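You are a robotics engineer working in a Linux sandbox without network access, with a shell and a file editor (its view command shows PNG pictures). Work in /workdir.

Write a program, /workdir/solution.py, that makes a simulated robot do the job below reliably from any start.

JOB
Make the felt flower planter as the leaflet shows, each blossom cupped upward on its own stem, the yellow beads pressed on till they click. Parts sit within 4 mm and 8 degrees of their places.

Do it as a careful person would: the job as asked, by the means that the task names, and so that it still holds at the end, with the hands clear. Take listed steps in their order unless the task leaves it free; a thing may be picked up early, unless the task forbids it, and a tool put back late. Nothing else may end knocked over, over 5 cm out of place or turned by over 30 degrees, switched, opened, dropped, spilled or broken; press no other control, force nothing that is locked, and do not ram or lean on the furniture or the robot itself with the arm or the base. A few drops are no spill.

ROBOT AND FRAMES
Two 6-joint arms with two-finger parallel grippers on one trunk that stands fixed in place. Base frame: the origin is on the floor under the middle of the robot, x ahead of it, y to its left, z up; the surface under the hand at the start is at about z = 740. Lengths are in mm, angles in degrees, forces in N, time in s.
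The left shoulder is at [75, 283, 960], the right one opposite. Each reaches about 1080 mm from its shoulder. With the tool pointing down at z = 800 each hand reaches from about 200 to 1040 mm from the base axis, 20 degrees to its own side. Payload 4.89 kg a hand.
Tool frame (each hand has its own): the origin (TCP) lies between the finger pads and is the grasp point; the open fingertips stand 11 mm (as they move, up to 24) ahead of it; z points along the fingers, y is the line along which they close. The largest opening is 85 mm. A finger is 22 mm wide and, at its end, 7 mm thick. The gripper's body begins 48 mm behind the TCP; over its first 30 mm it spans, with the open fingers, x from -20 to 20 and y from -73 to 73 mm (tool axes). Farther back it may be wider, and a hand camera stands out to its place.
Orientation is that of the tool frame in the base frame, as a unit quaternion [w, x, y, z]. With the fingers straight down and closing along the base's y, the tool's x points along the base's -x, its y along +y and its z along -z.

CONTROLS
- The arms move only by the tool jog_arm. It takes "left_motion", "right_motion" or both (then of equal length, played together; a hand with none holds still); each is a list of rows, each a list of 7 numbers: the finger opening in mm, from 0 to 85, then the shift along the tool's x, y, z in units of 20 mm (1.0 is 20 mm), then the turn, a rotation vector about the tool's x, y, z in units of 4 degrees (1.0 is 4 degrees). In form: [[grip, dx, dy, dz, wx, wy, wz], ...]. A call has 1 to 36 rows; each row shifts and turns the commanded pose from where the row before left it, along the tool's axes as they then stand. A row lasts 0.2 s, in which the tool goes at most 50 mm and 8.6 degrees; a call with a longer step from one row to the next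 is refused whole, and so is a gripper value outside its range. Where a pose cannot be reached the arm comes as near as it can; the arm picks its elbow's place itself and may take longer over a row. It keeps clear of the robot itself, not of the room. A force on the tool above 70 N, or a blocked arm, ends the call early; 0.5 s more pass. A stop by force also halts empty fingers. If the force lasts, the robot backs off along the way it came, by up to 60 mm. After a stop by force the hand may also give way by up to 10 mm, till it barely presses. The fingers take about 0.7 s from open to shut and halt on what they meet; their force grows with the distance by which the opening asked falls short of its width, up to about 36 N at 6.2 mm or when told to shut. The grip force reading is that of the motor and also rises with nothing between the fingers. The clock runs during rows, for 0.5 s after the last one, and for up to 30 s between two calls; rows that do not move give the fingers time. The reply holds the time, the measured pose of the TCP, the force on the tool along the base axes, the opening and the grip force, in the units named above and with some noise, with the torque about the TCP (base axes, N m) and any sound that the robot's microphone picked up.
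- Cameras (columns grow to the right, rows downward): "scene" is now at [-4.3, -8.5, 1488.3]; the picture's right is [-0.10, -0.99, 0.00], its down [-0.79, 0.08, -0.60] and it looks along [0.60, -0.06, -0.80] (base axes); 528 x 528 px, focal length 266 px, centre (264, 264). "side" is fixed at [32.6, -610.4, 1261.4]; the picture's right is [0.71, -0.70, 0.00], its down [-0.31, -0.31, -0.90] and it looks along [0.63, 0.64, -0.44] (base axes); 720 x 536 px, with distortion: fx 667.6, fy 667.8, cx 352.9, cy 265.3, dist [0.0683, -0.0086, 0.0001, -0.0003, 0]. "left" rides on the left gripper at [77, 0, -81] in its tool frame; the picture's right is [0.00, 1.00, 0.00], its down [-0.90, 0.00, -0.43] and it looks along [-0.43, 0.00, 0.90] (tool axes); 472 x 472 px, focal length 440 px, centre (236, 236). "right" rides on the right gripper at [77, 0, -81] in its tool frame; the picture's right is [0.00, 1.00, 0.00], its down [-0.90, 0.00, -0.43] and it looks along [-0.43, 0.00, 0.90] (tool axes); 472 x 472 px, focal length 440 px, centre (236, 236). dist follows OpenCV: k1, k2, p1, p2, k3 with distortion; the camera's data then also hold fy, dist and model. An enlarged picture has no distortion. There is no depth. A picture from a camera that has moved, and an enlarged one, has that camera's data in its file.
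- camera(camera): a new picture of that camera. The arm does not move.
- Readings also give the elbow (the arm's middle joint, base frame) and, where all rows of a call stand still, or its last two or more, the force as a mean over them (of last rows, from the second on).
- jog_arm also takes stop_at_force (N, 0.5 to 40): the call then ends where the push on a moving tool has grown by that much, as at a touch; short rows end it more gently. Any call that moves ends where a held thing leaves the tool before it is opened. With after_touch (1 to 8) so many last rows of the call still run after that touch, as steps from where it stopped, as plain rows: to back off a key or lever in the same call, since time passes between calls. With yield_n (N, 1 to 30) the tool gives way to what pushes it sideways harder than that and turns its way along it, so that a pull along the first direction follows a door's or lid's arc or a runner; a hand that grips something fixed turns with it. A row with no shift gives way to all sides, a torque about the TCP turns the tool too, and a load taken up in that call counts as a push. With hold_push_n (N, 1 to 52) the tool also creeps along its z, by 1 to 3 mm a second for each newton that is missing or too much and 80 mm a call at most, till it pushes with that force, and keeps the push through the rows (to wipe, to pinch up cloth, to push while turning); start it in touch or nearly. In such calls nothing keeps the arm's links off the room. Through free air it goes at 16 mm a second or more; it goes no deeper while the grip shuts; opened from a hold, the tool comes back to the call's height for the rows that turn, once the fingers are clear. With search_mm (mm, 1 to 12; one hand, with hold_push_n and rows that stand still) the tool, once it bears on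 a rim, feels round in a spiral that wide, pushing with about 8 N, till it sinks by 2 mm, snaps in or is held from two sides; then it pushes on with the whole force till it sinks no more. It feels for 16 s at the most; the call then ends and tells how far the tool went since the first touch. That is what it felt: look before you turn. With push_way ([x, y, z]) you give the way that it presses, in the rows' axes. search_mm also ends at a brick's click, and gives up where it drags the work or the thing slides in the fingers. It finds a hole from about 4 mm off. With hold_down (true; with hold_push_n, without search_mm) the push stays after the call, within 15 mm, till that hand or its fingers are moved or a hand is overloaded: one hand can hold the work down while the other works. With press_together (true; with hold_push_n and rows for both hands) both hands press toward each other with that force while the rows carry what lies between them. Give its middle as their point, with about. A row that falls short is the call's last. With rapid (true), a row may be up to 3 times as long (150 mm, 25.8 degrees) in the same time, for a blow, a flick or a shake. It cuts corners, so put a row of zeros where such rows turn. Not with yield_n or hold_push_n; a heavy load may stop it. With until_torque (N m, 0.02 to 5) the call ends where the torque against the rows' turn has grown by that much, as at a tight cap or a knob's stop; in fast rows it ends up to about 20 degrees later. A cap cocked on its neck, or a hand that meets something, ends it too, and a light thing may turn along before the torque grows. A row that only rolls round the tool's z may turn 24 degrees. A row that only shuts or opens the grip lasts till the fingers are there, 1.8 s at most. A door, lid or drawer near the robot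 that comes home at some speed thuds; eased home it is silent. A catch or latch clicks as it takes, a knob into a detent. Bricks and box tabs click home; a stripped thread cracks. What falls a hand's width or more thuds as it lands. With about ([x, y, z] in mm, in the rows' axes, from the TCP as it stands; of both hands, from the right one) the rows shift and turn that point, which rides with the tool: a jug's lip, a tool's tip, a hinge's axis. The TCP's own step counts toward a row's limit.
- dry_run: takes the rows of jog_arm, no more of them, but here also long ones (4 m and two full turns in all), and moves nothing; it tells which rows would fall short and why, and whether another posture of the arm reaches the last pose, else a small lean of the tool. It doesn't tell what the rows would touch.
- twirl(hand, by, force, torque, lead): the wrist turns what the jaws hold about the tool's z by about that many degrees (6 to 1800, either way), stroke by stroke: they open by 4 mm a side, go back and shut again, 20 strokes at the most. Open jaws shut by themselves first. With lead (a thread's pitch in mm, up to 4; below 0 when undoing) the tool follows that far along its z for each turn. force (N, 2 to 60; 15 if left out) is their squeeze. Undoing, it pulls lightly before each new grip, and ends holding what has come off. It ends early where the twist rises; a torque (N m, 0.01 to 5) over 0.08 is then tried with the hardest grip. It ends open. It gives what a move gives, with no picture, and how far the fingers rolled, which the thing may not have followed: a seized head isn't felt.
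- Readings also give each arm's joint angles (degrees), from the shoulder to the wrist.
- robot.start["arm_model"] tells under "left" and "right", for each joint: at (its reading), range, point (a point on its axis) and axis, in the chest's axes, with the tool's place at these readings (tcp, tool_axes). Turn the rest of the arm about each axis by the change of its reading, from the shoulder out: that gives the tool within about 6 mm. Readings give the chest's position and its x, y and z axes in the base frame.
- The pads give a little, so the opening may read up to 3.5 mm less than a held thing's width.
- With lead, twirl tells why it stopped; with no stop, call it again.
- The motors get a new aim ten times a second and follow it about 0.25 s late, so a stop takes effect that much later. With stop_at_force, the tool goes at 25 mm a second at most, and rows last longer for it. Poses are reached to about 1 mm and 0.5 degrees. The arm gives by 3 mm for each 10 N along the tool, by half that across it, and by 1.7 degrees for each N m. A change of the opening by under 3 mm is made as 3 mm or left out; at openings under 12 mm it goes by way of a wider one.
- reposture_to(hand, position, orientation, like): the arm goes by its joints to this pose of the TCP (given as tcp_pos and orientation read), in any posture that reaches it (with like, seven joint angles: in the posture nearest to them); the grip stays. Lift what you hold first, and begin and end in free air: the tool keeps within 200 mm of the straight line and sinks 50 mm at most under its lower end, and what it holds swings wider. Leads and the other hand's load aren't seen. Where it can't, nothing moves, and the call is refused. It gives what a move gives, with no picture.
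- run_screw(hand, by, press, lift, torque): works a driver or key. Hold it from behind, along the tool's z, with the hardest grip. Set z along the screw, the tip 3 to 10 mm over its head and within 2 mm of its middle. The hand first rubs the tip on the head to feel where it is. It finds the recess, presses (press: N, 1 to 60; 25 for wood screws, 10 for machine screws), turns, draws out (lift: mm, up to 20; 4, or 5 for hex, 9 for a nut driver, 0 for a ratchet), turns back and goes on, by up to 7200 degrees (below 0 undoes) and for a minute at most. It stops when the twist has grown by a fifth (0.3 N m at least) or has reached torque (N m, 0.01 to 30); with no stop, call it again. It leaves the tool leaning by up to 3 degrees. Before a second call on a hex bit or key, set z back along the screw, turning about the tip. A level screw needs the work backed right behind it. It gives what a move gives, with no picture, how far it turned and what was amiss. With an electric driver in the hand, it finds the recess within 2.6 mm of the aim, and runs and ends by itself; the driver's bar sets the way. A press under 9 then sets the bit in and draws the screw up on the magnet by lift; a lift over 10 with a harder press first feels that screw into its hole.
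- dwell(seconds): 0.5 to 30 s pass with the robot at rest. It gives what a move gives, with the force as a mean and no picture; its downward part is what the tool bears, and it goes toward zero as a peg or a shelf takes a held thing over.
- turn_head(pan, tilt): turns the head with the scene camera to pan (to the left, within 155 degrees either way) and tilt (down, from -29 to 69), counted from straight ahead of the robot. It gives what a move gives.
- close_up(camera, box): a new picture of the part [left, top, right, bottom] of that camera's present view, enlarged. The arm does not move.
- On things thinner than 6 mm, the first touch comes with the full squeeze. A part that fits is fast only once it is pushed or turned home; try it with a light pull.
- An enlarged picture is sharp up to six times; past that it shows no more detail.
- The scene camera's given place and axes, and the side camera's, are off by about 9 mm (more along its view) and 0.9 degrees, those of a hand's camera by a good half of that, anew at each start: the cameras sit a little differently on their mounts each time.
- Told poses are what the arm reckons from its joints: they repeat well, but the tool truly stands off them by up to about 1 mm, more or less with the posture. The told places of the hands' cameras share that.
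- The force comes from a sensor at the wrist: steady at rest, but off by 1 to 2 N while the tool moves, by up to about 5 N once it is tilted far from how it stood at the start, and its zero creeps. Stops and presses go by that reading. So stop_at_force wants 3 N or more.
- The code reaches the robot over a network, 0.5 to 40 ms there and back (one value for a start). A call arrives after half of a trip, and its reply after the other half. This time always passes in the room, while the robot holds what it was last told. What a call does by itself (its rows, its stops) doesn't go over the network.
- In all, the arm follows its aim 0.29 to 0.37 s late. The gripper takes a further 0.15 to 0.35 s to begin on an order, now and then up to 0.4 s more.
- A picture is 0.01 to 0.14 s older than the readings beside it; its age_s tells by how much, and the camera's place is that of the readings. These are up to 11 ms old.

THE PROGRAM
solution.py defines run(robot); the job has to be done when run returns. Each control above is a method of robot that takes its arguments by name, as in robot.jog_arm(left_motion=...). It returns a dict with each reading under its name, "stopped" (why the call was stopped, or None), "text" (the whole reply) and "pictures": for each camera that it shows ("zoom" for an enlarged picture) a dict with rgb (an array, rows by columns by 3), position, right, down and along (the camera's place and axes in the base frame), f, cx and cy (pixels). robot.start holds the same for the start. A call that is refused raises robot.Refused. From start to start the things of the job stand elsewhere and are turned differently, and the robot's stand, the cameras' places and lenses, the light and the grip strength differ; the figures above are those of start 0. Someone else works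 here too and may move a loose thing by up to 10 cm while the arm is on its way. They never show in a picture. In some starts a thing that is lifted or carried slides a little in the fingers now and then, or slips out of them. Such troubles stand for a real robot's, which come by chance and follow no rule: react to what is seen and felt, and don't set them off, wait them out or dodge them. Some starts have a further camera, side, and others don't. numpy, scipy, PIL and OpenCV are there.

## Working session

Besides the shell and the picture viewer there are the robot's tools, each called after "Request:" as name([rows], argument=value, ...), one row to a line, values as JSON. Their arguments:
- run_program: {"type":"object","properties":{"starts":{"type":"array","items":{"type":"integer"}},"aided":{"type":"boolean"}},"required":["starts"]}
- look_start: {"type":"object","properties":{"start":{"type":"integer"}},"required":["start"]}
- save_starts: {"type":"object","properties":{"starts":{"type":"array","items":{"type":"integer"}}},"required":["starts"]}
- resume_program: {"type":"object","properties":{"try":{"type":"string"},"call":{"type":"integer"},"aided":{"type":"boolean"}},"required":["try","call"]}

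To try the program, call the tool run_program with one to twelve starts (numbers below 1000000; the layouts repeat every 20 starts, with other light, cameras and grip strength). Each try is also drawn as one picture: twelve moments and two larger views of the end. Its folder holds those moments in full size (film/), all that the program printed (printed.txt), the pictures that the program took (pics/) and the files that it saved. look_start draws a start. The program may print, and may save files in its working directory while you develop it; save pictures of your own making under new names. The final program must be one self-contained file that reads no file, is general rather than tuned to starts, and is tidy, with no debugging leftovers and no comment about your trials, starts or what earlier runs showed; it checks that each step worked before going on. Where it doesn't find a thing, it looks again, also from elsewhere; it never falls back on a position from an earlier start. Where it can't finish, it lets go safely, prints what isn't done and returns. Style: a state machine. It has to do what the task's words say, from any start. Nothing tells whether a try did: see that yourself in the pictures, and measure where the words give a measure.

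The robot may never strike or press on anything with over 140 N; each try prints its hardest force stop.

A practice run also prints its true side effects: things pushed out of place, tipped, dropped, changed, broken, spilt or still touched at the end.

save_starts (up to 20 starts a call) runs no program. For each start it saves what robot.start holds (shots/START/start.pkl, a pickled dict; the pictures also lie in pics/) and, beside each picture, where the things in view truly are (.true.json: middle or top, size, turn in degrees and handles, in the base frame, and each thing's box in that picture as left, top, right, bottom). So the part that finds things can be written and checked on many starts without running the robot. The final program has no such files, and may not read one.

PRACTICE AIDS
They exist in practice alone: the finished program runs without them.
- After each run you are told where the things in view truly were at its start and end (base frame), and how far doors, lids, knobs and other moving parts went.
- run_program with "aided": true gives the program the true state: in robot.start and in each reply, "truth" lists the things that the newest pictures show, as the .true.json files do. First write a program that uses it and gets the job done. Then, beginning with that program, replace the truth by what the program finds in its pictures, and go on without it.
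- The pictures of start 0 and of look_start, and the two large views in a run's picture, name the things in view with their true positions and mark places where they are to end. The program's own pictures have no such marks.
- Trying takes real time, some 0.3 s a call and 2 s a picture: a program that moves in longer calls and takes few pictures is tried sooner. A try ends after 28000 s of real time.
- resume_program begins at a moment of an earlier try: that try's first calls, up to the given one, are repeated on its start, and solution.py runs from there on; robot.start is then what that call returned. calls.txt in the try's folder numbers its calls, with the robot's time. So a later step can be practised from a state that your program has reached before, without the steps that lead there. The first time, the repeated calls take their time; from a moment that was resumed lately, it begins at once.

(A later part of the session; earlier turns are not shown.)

View /workdir/dev/scenes.png

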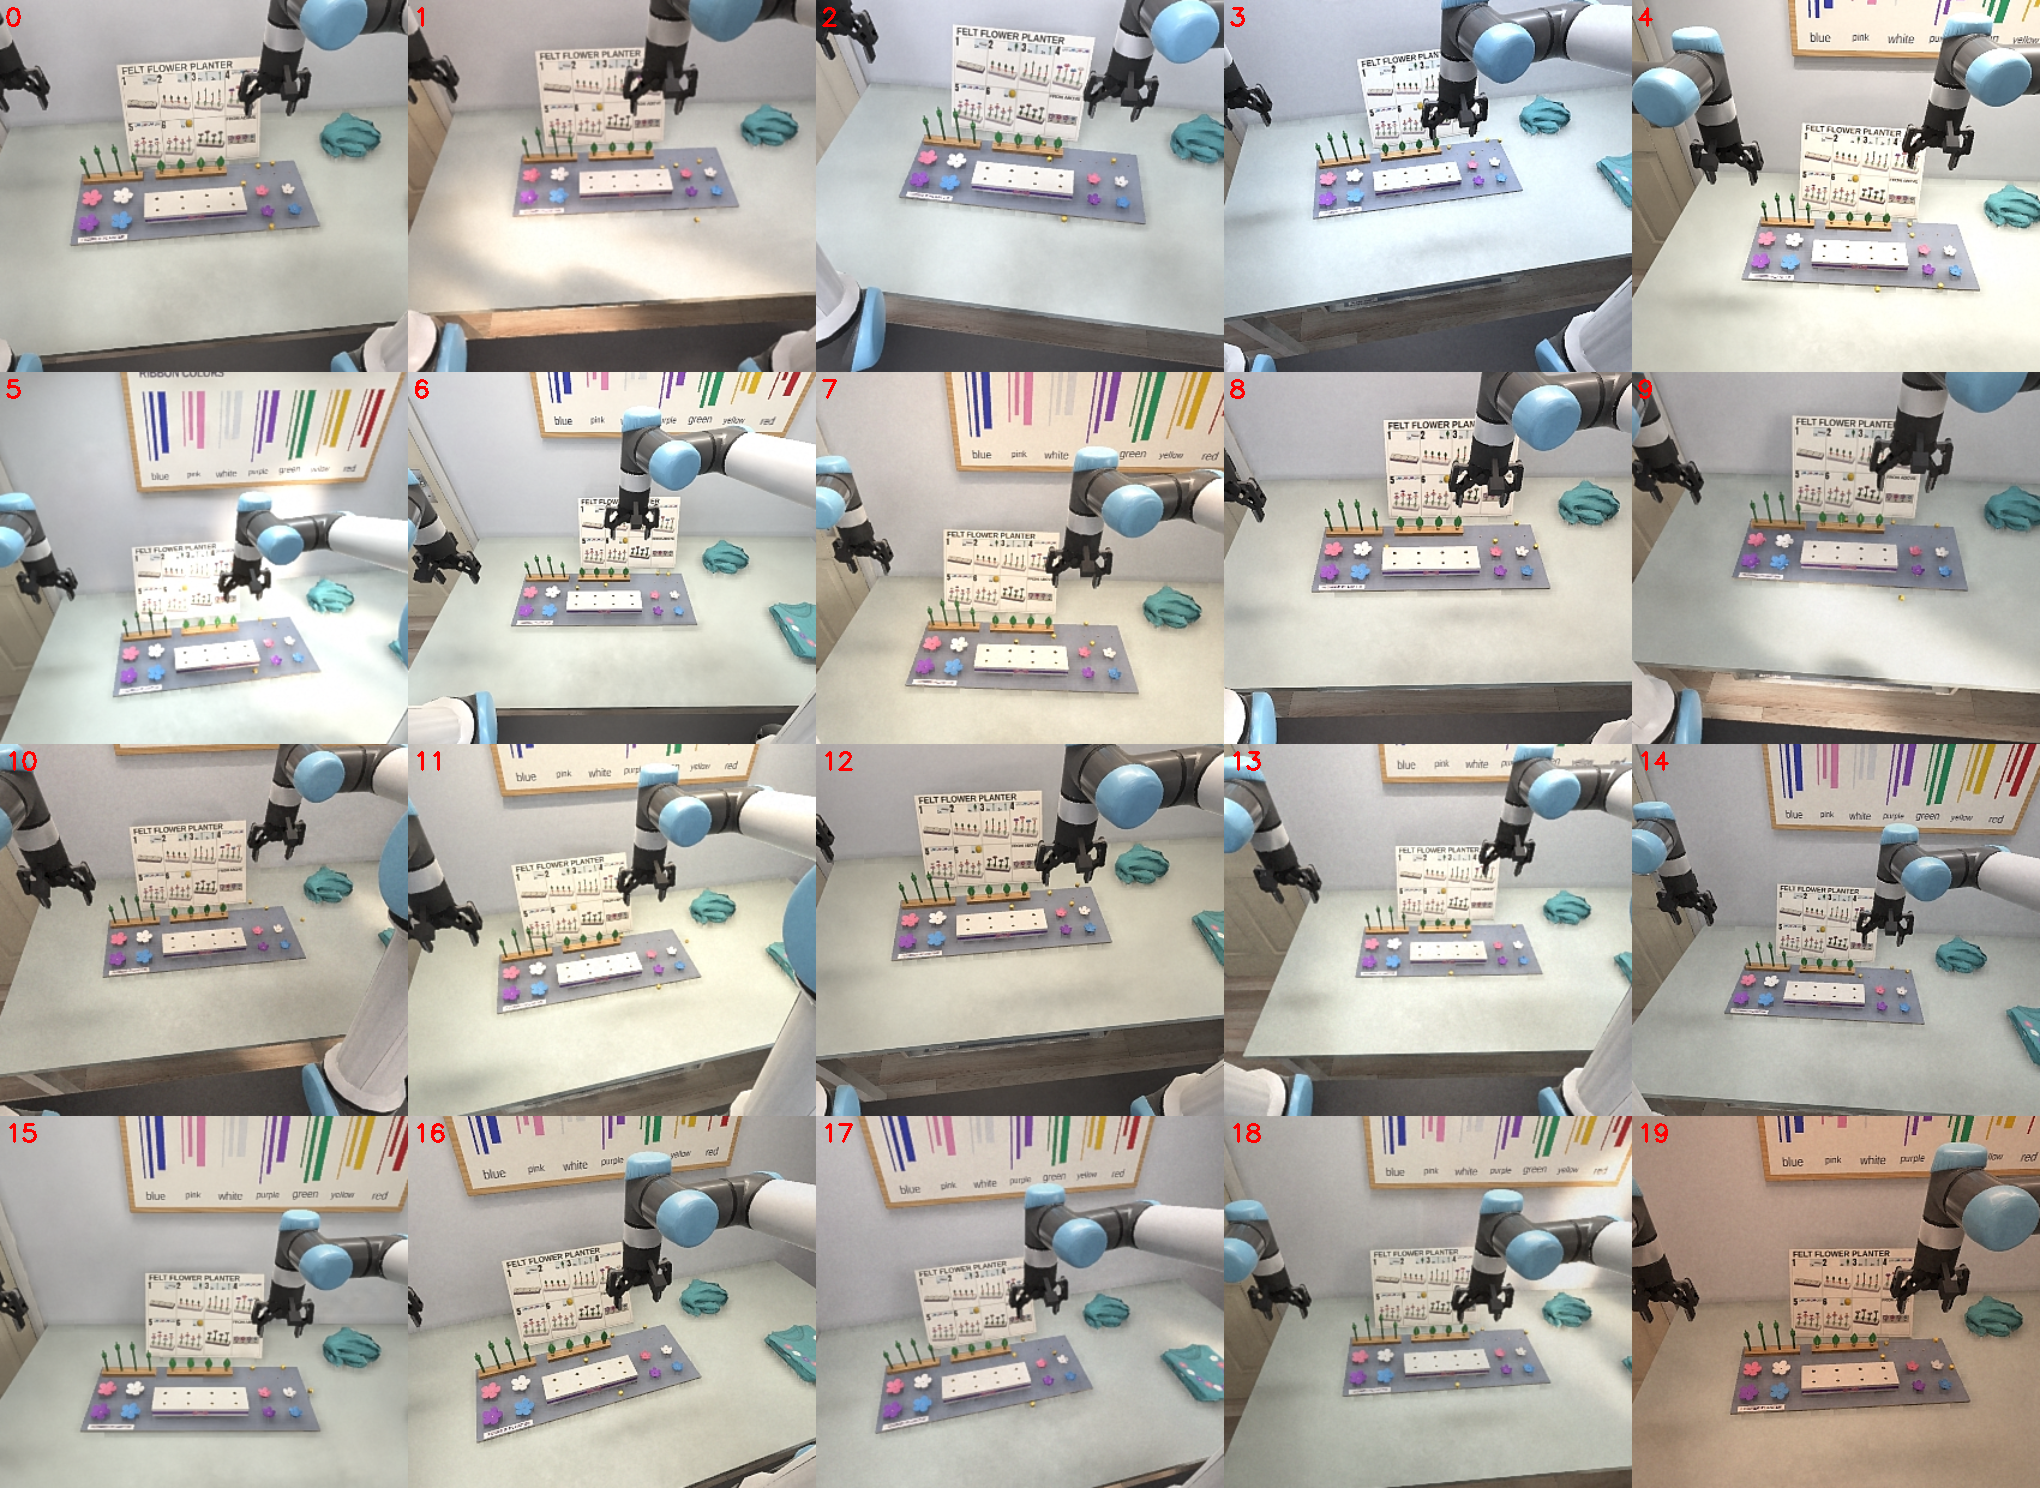

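```bash
cd /workdir; python3 - <<'E'
import json,pickle,numpy as np
for i in range(20):
    th={}
    allt=[]
    for c in ['scene','side','right','left']:
        d=json.load(open(f'shots/{i}/pics/000_{c}.true.json'))
        k=[k for k,v in d.items() if isinstance(v,list)]
        for e in d[k[0]]:
            key=(e['name'],tuple(e['centre']))
            th[key]=e
    names=sorted(set(n for n,_ in th))
    g=lambda n:[np.array(c) for (m,c) in th if m==n]
    a=g('large pink blossom')[0]; b=g('small white blossom')[0]
    yaw=[e['yaw'] for (m,c),e in th.items() if m=='felt leaf']
    d=b-a
    ang=np.degrees(np.arctan2(d[1],d[0]))-np.degrees(np.arctan2(-570,-18))
    R=np.array([[np.cos(np.radians(ang)),np.sin(np.radians(ang))],[-np.sin(np.radians(ang)),np.cos(np.radians(ang))]])
    print(i,len(th),a,round(ang,1),yaw,[n for n in names if not any(s in n for s in ['blossom','stem','leaf'])])
    print('    ',' '.join(f"{m.replace(' blossom','').replace('felt ','')[:9]}:{np.round(R@(np.array(c)[:2]-a[:2])).astype(int).tolist()}" for (m,c) in sorted(th)))
E
cat > solution.py <<'E'
import numpy as np, cv2
def run(robot):
    def sv(n,p): cv2.imwrite(n+'.png', p['rgb'][:,:,::-1])
    r=robot.jog_arm(right_motion=[[85,0,-1,0,0,0,0]]*10)
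    print(r.keys()); print(r['text']); print(r['pictures'].keys())
    r=robot.close_up(camera='scene',box=[190,130,330,240]); print(r['text']); print({k:(v if k!='rgb' else v.shape) for k,v in r['pictures']['zoom'].items()})
    r=robot.close_up(camera='side',box=[350,100,660,380])
    r=robot.close_up(camera='side',box=[170,180,370,340])
    r=robot.close_up(camera='side',box=[340,250,480,370])
    r=robot.close_up(camera='side',box=[390,360,610,500])
    r=robot.close_up(camera='side',box=[240,290,450,440])
E
```

```text
0 16 [608. 241. 764.] 0.0 [-90.0, -90.0, -90.0, -90.0] []
     leaf:[82, -381] leaf:[82, -321] leaf:[82, -261] leaf:[82, -201] large blu:[-88, -88] large pin:[0, 0] large pur:[-88, 0] large whi:[0, -88] long stem:[82, -77] long stem:[82, -29] short ste:[82, -125] short ste:[82, 19] small blu:[-93, -570] small pin:[-18, -492] small pur:[-93, -492] small whi:[-18, -570]
1 16 [658. 191. 764.] 0.0 [-90.0, -90.0, -90.0, -90.0] []
     leaf:[82, -381] leaf:[82, -321] leaf:[82, -261] leaf:[82, -201] large blu:[-88, -88] large pin:[0, 0] large pur:[-88, 0] large whi:[0, -88] long stem:[82, -77] long stem:[82, -29] short ste:[82, -125] short ste:[82, 19] small blu:[-93, -570] small pin:[-18, -492] small pur:[-93, -492] small whi:[-18, -570]
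2 16 [658. 341. 764.] 0.0 [-90.0, -90.0, -90.0, -90.0] []
     leaf:[82, -381] leaf:[82, -321] leaf:[82, -261] leaf:[82, -201] large blu:[-88, -88] large pin:[0, 0] large pur:[-88, 0] large whi:[0, -88] long stem:[82, -77] long stem:[82, -29] short ste:[82, -125] short ste:[82, 19] small blu:[-93, -570] small pin:[-18, -492] small pur:[-93, -492] small whi:[-18, -570]
3 16 [708. 191. 764.] 0.0 [-90.0, -90.0, -90.0, -90.0] []
     leaf:[82, -381] leaf:[82, -321] leaf:[82, -261] leaf:[82, -201] large blu:[-88, -88] large pin:[0, 0] large pur:[-88, 0] large whi:[0, -88] long stem:[82, -77] long stem:[82, -29] short ste:[82, -125] short ste:[82, 19] small blu:[-93, -570] small pin:[-18, -492] small pur:[-93, -492] small whi:[-18, -570]
4 16 [658. 241. 764.] 0.0 [-90.0, -90.0, -90.0, -90.0] []
     leaf:[82, -381] leaf:[82, -321] leaf:[82, -261] leaf:[82, -201] large blu:[-88, -88] large pin:[0, 0] large pur:[-88, 0] large whi:[0, -88] long stem:[82, -77] long stem:[82, -29] short ste:[82, -125] short ste:[82, 19] small blu:[-93, -570] small pin:[-18, -492] small pur:[-93, -492] small whi:[-18, -570]
5 16 [608. 141. 764.] 0.0 [-90.0, -90.0, -90.0, -90.0] []
     leaf:[82, -381] leaf:[82, -321] leaf:[82, -261] leaf:[82, -201] large blu:[-88, -88] large pin:[0, 0] large pur:[-88, 0] large whi:[0, -88] long stem:[82, -77] long stem:[82, -29] short ste:[82, -125] short ste:[82, 19] small blu:[-93, -570] small pin:[-18, -492] small pur:[-93, -492] small whi:[-18, -570]
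6 16 [608. 291. 764.] 0.0 [-90.0, -90.0, -90.0, -90.0] []
     leaf:[82, -381] leaf:[82, -321] leaf:[82, -261] leaf:[82, -201] large blu:[-88, -88] large pin:[0, 0] large pur:[-88, 0] large whi:[0, -88] long stem:[82, -77] long stem:[82, -29] short ste:[82, -125] short ste:[82, 19] small blu:[-93, -570] small pin:[-18, -492] small pur:[-93, -492] small whi:[-18, -570]
7 16 [608. 291. 764.] 0.0 [-90.0, -90.0, -90.0, -90.0] []
     leaf:[82, -381] leaf:[82, -321] leaf:[82, -261] leaf:[82, -201] large blu:[-88, -88] large pin:[0, 0] large pur:[-88, 0] large whi:[0, -88] long stem:[82, -77] long stem:[82, -29] short ste:[82, -125] short ste:[82, 19] small blu:[-93, -570] small pin:[-18, -492] small pur:[-93, -492] small whi:[-18, -570]
8 16 [658. 241. 764.] 0.0 [-90.0, -90.0, -90.0, -90.0] []
     leaf:[82, -381] leaf:[82, -321] leaf:[82, -261] leaf:[82, -201] large blu:[-88, -88] large pin:[0, 0] large pur:[-88, 0] large whi:[0, -88] long stem:[82, -77] long stem:[82, -29] short ste:[82, -125] short ste:[82, 19] small blu:[-93, -570] small pin:[-18, -492] small pur:[-93, -492] small whi:[-18, -570]
9 16 [708. 292. 764.] 0.0 [-90.0, -90.0, -90.0, -90.0] []
     leaf:[82, -382] leaf:[82, -322] leaf:[82, -262] leaf:[82, -202] large blu:[-88, -89] large pin:[0, 0] large pur:[-88, -1] large whi:[0, -88] long stem:[82, -78] long stem:[82, -30] short ste:[82, -126] short ste:[82, 18] small blu:[-93, -571] small pin:[-18, -493] small pur:[-93, -493] small whi:[-18, -571]
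10 16 [658. 192. 764.] 0.0 [-90.0, -90.0, -90.0, -90.0] []
     leaf:[82, -382] leaf:[82, -322] leaf:[82, -262] leaf:[82, -202] large blu:[-88, -89] large pin:[0, 0] large pur:[-88, -1] large whi:[0, -88] long stem:[82, -78] long stem:[82, -30] short ste:[82, -126] short ste:[82, 18] small blu:[-93, -571] small pin:[-18, -493] small pur:[-93, -493] small whi:[-18, -571]
11 16 [708. 141. 764.] 0.0 [-90.0, -90.0, -90.0, -90.0] []
     leaf:[82, -381] leaf:[82, -321] leaf:[82, -261] leaf:[82, -201] large blu:[-88, -88] large pin:[0, 0] large pur:[-88, 0] large whi:[0, -88] long stem:[82, -77] long stem:[82, -29] short ste:[82, -125] short ste:[82, 19] small blu:[-93, -570] small pin:[-18, -492] small pur:[-93, -492] small whi:[-18, -570]
12 16 [708. 241. 764.] 0.0 [-90.0, -90.0, -90.0, -90.0] []
     leaf:[82, -381] leaf:[82, -321] leaf:[82, -261] leaf:[82, -201] large blu:[-88, -88] large pin:[0, 0] large pur:[-88, 0] large whi:[0, -88] long stem:[82, -77] long stem:[82, -29] short ste:[82, -125] short ste:[82, 19] small blu:[-93, -570] small pin:[-18, -492] small pur:[-93, -492] small whi:[-18, -570]
13 16 [658. 191. 764.] 0.0 [-90.0, -90.0, -90.0, -90.0] []
     leaf:[82, -381] leaf:[82, -321] leaf:[82, -261] leaf:[82, -201] large blu:[-88, -88] large pin:[0, 0] large pur:[-88, 0] large whi:[0, -88] long stem:[82, -77] long stem:[82, -29] short ste:[82, -125] short ste:[82, 19] small blu:[-93, -570] small pin:[-18, -492] small pur:[-93, -492] small whi:[-18, -570]
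14 16 [708. 341. 764.] 0.0 [-90.0, -90.0, -90.0, -90.0] []
     leaf:[82, -381] leaf:[82, -321] leaf:[82, -261] leaf:[82, -201] large blu:[-88, -88] large pin:[0, 0] large pur:[-88, 0] large whi:[0, -88] long stem:[82, -77] long stem:[82, -29] short ste:[82, -125] short ste:[82, 19] small blu:[-93, -570] small pin:[-18, -492] small pur:[-93, -492] small whi:[-18, -570]
15 16 [708. 292. 764.] 0.0 [-90.0, -90.0, -90.0, -90.0] []
     leaf:[82, -382] leaf:[82, -322] leaf:[82, -262] leaf:[82, -202] large blu:[-88, -89] large pin:[0, 0] large pur:[-88, -1] large whi:[0, -88] long stem:[82, -78] long stem:[82, -30] short ste:[82, -126] short ste:[82, 18] small blu:[-93, -571] small pin:[-18, -493] small pur:[-93, -493] small whi:[-18, -571]
16 16 [608. 141. 764.] 0.0 [-90.0, -90.0, -90.0, -90.0] []
     leaf:[82, -381] leaf:[82, -321] leaf:[82, -261] leaf:[82, -201] large blu:[-88, -88] large pin:[0, 0] large pur:[-88, 0] large whi:[0, -88] long stem:[82, -77] long stem:[82, -29] short ste:[82, -125] short ste:[82, 19] small blu:[-93, -570] small pin:[-18, -492] small pur:[-93, -492] small whi:[-18, -570]
17 16 [608. 241. 764.] 0.0 [-90.0, -90.0, -90.0, -90.0] []
     leaf:[82, -381] leaf:[82, -321] leaf:[82, -261] leaf:[82, -201] large blu:[-88, -88] large pin:[0, 0] large pur:[-88, 0] large whi:[0, -88] long stem:[82, -77] long stem:[82, -29] short ste:[82, -125] short ste:[82, 19] small blu:[-93, -570] small pin:[-18, -492] small pur:[-93, -492] small whi:[-18, -570]
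18 16 [658. 141. 764.] 0.0 [-90.0, -90.0, -90.0, -90.0] []
     leaf:[82, -381] leaf:[82, -321] leaf:[82, -261] leaf:[82, -201] large blu:[-88, -88] large pin:[0, 0] large pur:[-88, 0] large whi:[0, -88] long stem:[82, -77] long stem:[82, -29] short ste:[82, -125] short ste:[82, 19] small blu:[-93, -570] small pin:[-18, -492] small pur:[-93, -492] small whi:[-18, -570]
19 16 [658. 191. 764.] 0.0 [-90.0, -90.0, -90.0, -90.0] []
     leaf:[82, -381] leaf:[82, -321] leaf:[82, -261] leaf:[82, -201] large blu:[-88, -88] large pin:[0, 0] large pur:[-88, 0] large whi:[0, -88] long stem:[82, -77] long stem:[82, -29] short ste:[82, -125] short ste:[82, 19] small blu:[-93, -570] small pin:[-18, -492] small pur:[-93, -492] small whi:[-18, -570]
```

Request:
run_program(starts=[0], aided=true)

```text
start 0: the program ran to its end; ended at 3 s after 7 calls; force stops 0; side effects: none; picture: runs/003_start0/film.png
truly, at the start (base frame, mm): short stem middle [690.0, 260.0, 802.0], turned -90.0 degrees; felt leaf middle [690.0, 40.0, 786.0], turned -90.0 degrees; large purple blossom middle [520.0, 241.0, 764.0], turned -90.0 degrees; small white blossom middle [590.0, -329.0, 764.0], turned -90.0 degrees; long stem middle [690.0, 212.0, 819.0], turned -90.0 degrees; felt leaf middle [690.0, -20.0, 786.0], turned -90.0 degrees; large pink blossom middle [608.0, 241.0, 764.0], turned -90.0 degrees; small purple blossom middle [515.0, -251.0, 764.0], turned -90.0 degrees; short stem middle [690.0, 116.0, 802.0], turned -90.0 degrees; felt leaf middle [690.0, -80.0, 786.0], turned -90.0 degrees; large blue blossom middle [520.0, 153.0, 764.0], turned -90.0 degrees; small pink blossom middle [590.0, -251.0, 764.0], turned -90.0 degrees; long stem middle [690.0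, 164.0, 819.0], turned -90.0 degrees; felt leaf middle [690.0, -140.0, 786.0], turned -90.0 degrees; large white blossom middle [608.0, 153.0, 764.0], turned -90.0 degrees; small blue blossom middle [515.0, -329.0, 764.0], turned -90.0 degrees
truly, at the end (base frame, mm): short stem middle [690.0, 260.0, 802.0], turned -90.0 degrees; felt leaf middle [690.0, 40.0, 786.0], turned -90.0 degrees; large purple blossom middle [520.0, 241.0, 764.0], turned -90.0 degrees; small white blossom middle [590.0, -329.0, 764.0], turned -90.0 degrees; long stem middle [690.0, 212.0, 819.0], turned -90.0 degrees; felt leaf middle [690.0, -20.0, 786.0], turned -90.0 degrees; large pink blossom middle [608.0, 241.0, 764.0], turned -90.0 degrees; small purple blossom middle [515.0, -251.0, 764.0], turned -90.0 degrees; short stem middle [690.0, 116.0, 802.0], turned -90.0 degrees; felt leaf middle [690.0, -80.0, 786.0], turned -90.0 degrees; large blue blossom middle [520.0, 153.0, 764.0], turned -90.0 degrees; small pink blossom middle [590.0, -251.0, 764.0], turned -90.0 degrees; long stem middle [690.0, 164.0, 819.0], turned -90.0 degrees; felt leaf middle [690.0, -140.0, 786.0], turned -90.0 degrees; large white blossom middle [608.0, 153.0, 764.0], turned -90.0 degrees; small blue blossom middle [515.0, -329.0, 764.0], turned -90.0 degrees
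dict_keys(['stopped', 'text', 'time', 'left_tcp_pos', 'left_orientation', 'left_force', 'left_wrist_torque', 'left_opening', 'left_finger_force', 'left_joint angles', 'left_elbow', 'right_tcp_pos', 'right_orientation', 'right_force', 'right_wrist_torque', 'right_opening', 'right_finger_force', 'right_joint angles', 'right_elbow', "right joints allow a turn about the tool's z of", 'chest position', 'chest axes', 'head pan, tilt', 'truth', 'pictures'])
time: 2.7
left_tcp_pos: [713.4, 355.8, 1007.9]
left_orientation: [0.0, 0.0, 1.0, 0.0]
left_force: [-0.1, 0.1, -0.2]
left_wrist_torque: [-0.01, -0.02, -0.01]
left_opening: 85.1
left_finger_force: 0.0
left_joint angles: [-6.2, 22.7, 0.0, 82.4, 105.1, 90.0, -6.2]
left_elbow: [224.1, 431.0, 1351.9]
right_tcp_pos: [589.5, -420.9, 1042.4]
right_orientation: [0.0, 0.0, 1.0, 0.001]
right_force: [0.0, -0.2, -0.6]
right_wrist_torque: [0.07, 0.0, 0.01]
right_opening: 85.1
right_finger_force: 0.0
right_joint angles: [-14.8, 4.5, 0.0, 100.2, 104.6, 89.9, -14.8]
right_elbow: [94.0, -422.1, 1383.9]
right joints allow a turn about the tool's z of: [190.0, -160.0]
chest position: [-0.0, 0.0, 960.1]
chest axes: [[1.0, 0.0, 0.0], [0.0, 1.0, 0.0], [0.0, 0.0, 1.0]]
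head pan, tilt: [-5.9, 52.8]
dict_keys([])
3.77 times; it has an f, cx and cy of its own
{'position': array([  -4.3,   -8.5, 1488.3]), 'right': array([-0.1036, -0.9946,  0.    ]), 'down': array([-0.7922,  0.0825, -0.6047]), 'along': array([ 0.6015, -0.0627, -0.7964]), 'f': 1003.5, 'cx': 279.1, 'cy': 561.9, 'age_s': 0.046, 'rgb': (528, 528, 3)}
```

```bash
cd /workdir; ls -R runs/003_start0; cat runs/003_start0/calls.txt
```

```text
runs/003_start0:
calls.txt
film
film.png
pics
printed.txt
solution.py

runs/003_start0/film:
00_0s.png
01_0s.png
02_0s.png
03_0s.png
04_0s.png
05_0s.png
06_3s.png
07_3s.png
08_3s.png
09_3s.png
10_3s.png
11_3s.png

runs/003_start0/pics:
000_left.json
000_left.png
000_right.json
000_right.png
000_scene.json
000_scene.png
000_side.json
000_side.png
002_zoom.json
002_zoom.png
003_zoom.json
003_zoom.png
004_zoom.json
004_zoom.png
005_zoom.json
005_zoom.png
006_zoom.json
006_zoom.png
007_zoom.json
007_zoom.png
1 2.7 s jog_arm
2 2.7 s close_up
3 2.7 s close_up
4 2.7 s close_up
5 2.8 s close_up
6 2.8 s close_up
7 2.8 s close_up
```

View /workdir/runs/003_start0/pics/002_zoom.png

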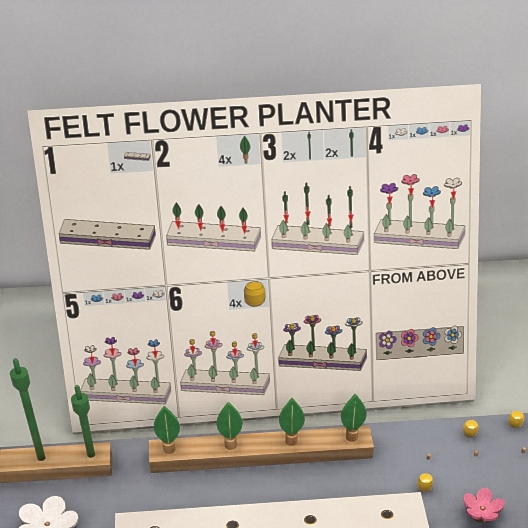

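View /workdir/runs/003_start0/pics/003_zoom.png

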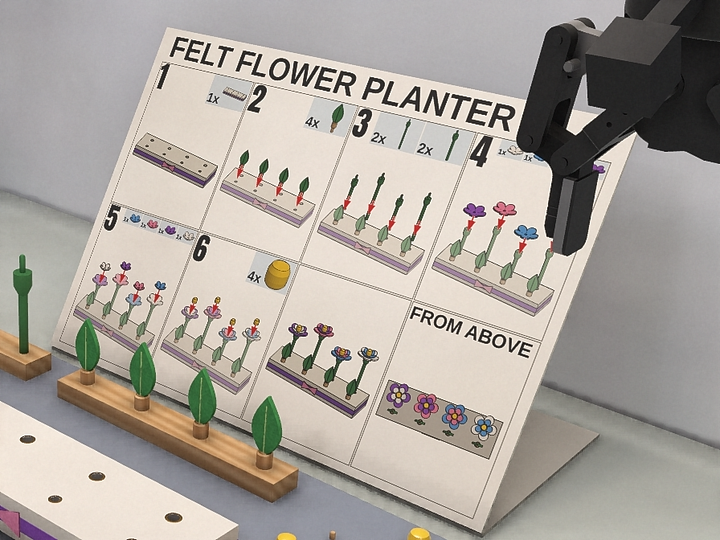

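View /workdir/runs/003_start0/pics/004_zoom.png

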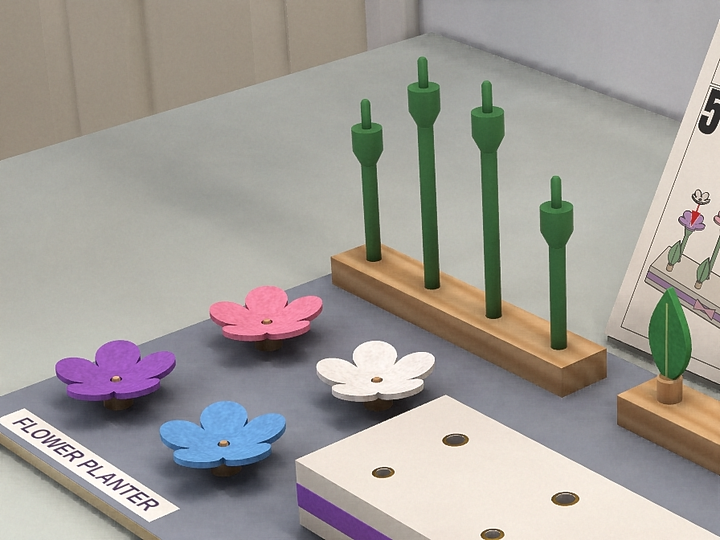

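View /workdir/runs/003_start0/pics/005_zoom.png

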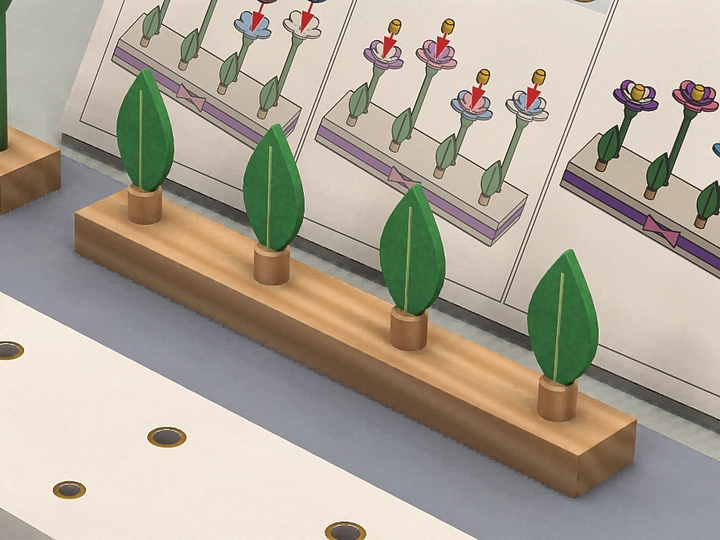

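View /workdir/runs/003_start0/pics/006_zoom.png

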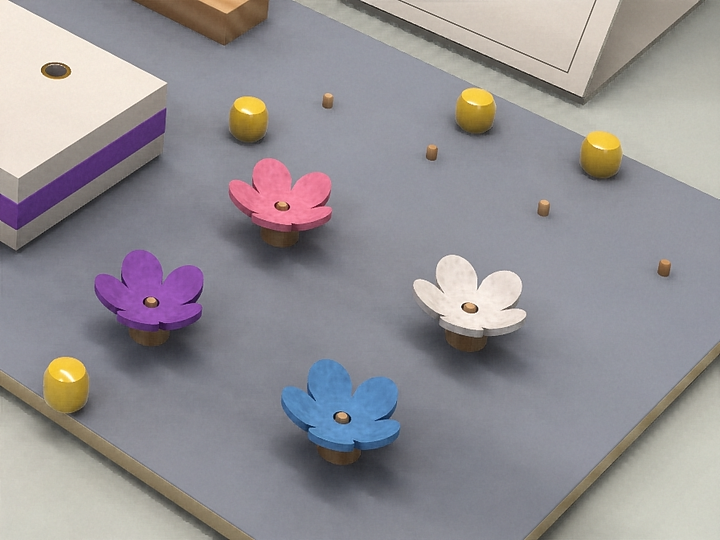

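View /workdir/runs/003_start0/film.png

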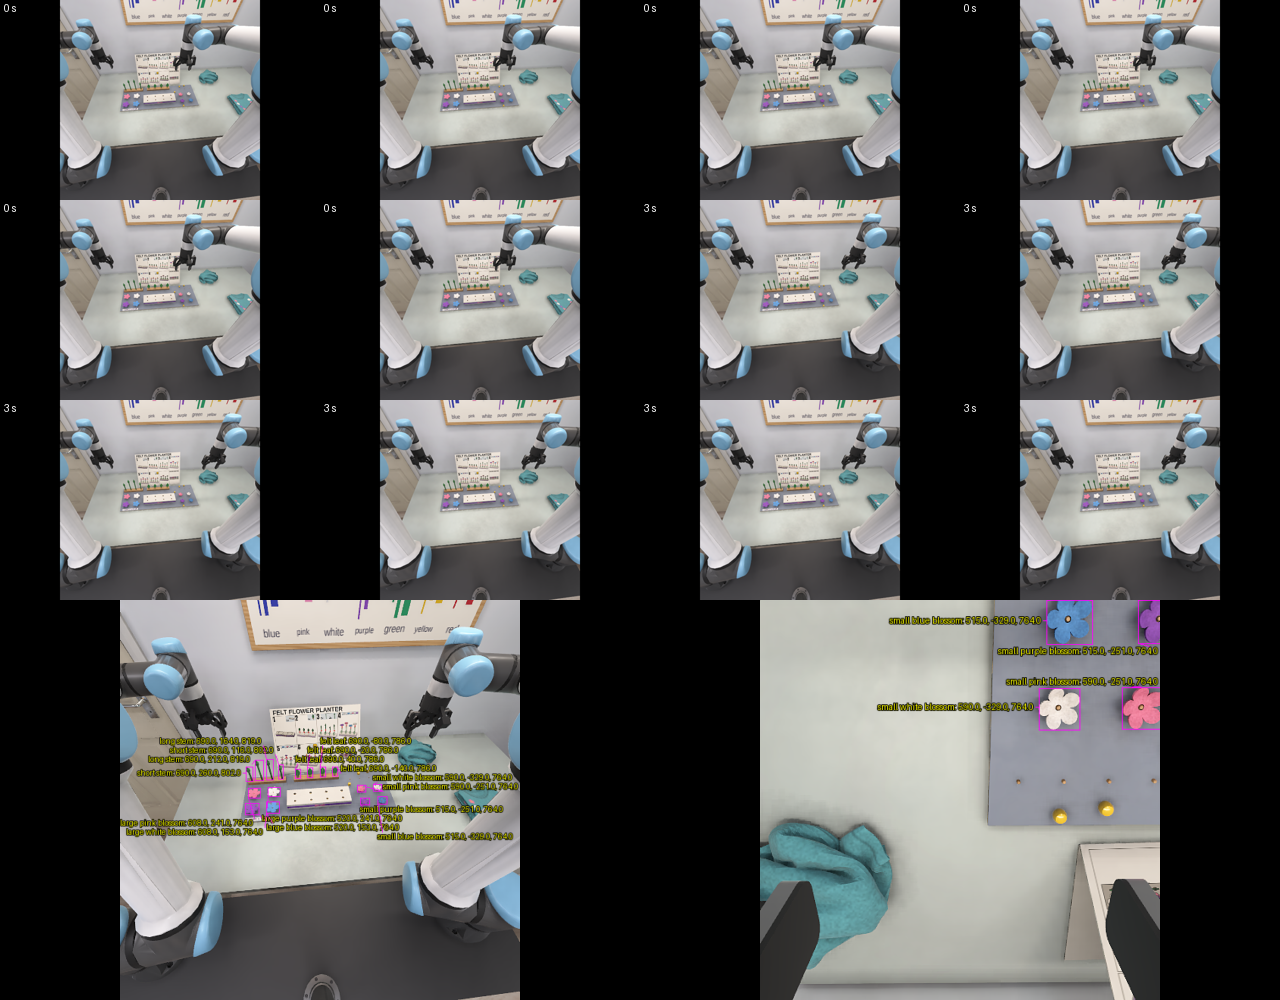

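```bash
cd /workdir; cat > solution.py <<'E'
import numpy as np, cv2
def proj(c,p):
    d=np.array(p)-c['position']
    return np.array([c['cx']+c['f']*d@c['right']/(d@c['along']), c['cy']+c['f']*d@c['down']/(d@c['along'])])
def box(c,pts):
    q=np.array([proj(c,p) for p in pts]); a=q.min(0); b=q.max(0); m=(a+b)/2; h=(b-a).max()/2
    return [int(m[0]-h),int(m[1]-h),int(m[0]+h),int(m[1]+h)]
def run(robot):
    t=robot.start['truth']
    a=np.array([e for e in t if e['name']=='large pink blossom'][0]['centre'])-np.array([608,241,764])
    r=robot.jog_arm(right_motion=[[85,0,-1.3,0,0,0,0]]*10)
    c=robot.start['pictures']['scene']
    robot.close_up(camera='scene',box=box(c,[a+p for p in [(730,150,740),(730,-250,740),(830,150,1000),(830,-250,1000)]]))
    robot.close_up(camera='scene',box=box(c,[a+p for p in [(400,150,740),(400,-450,740),(800,150,740),(800,-450,740)]]))
E
```

```text
(no output)
```

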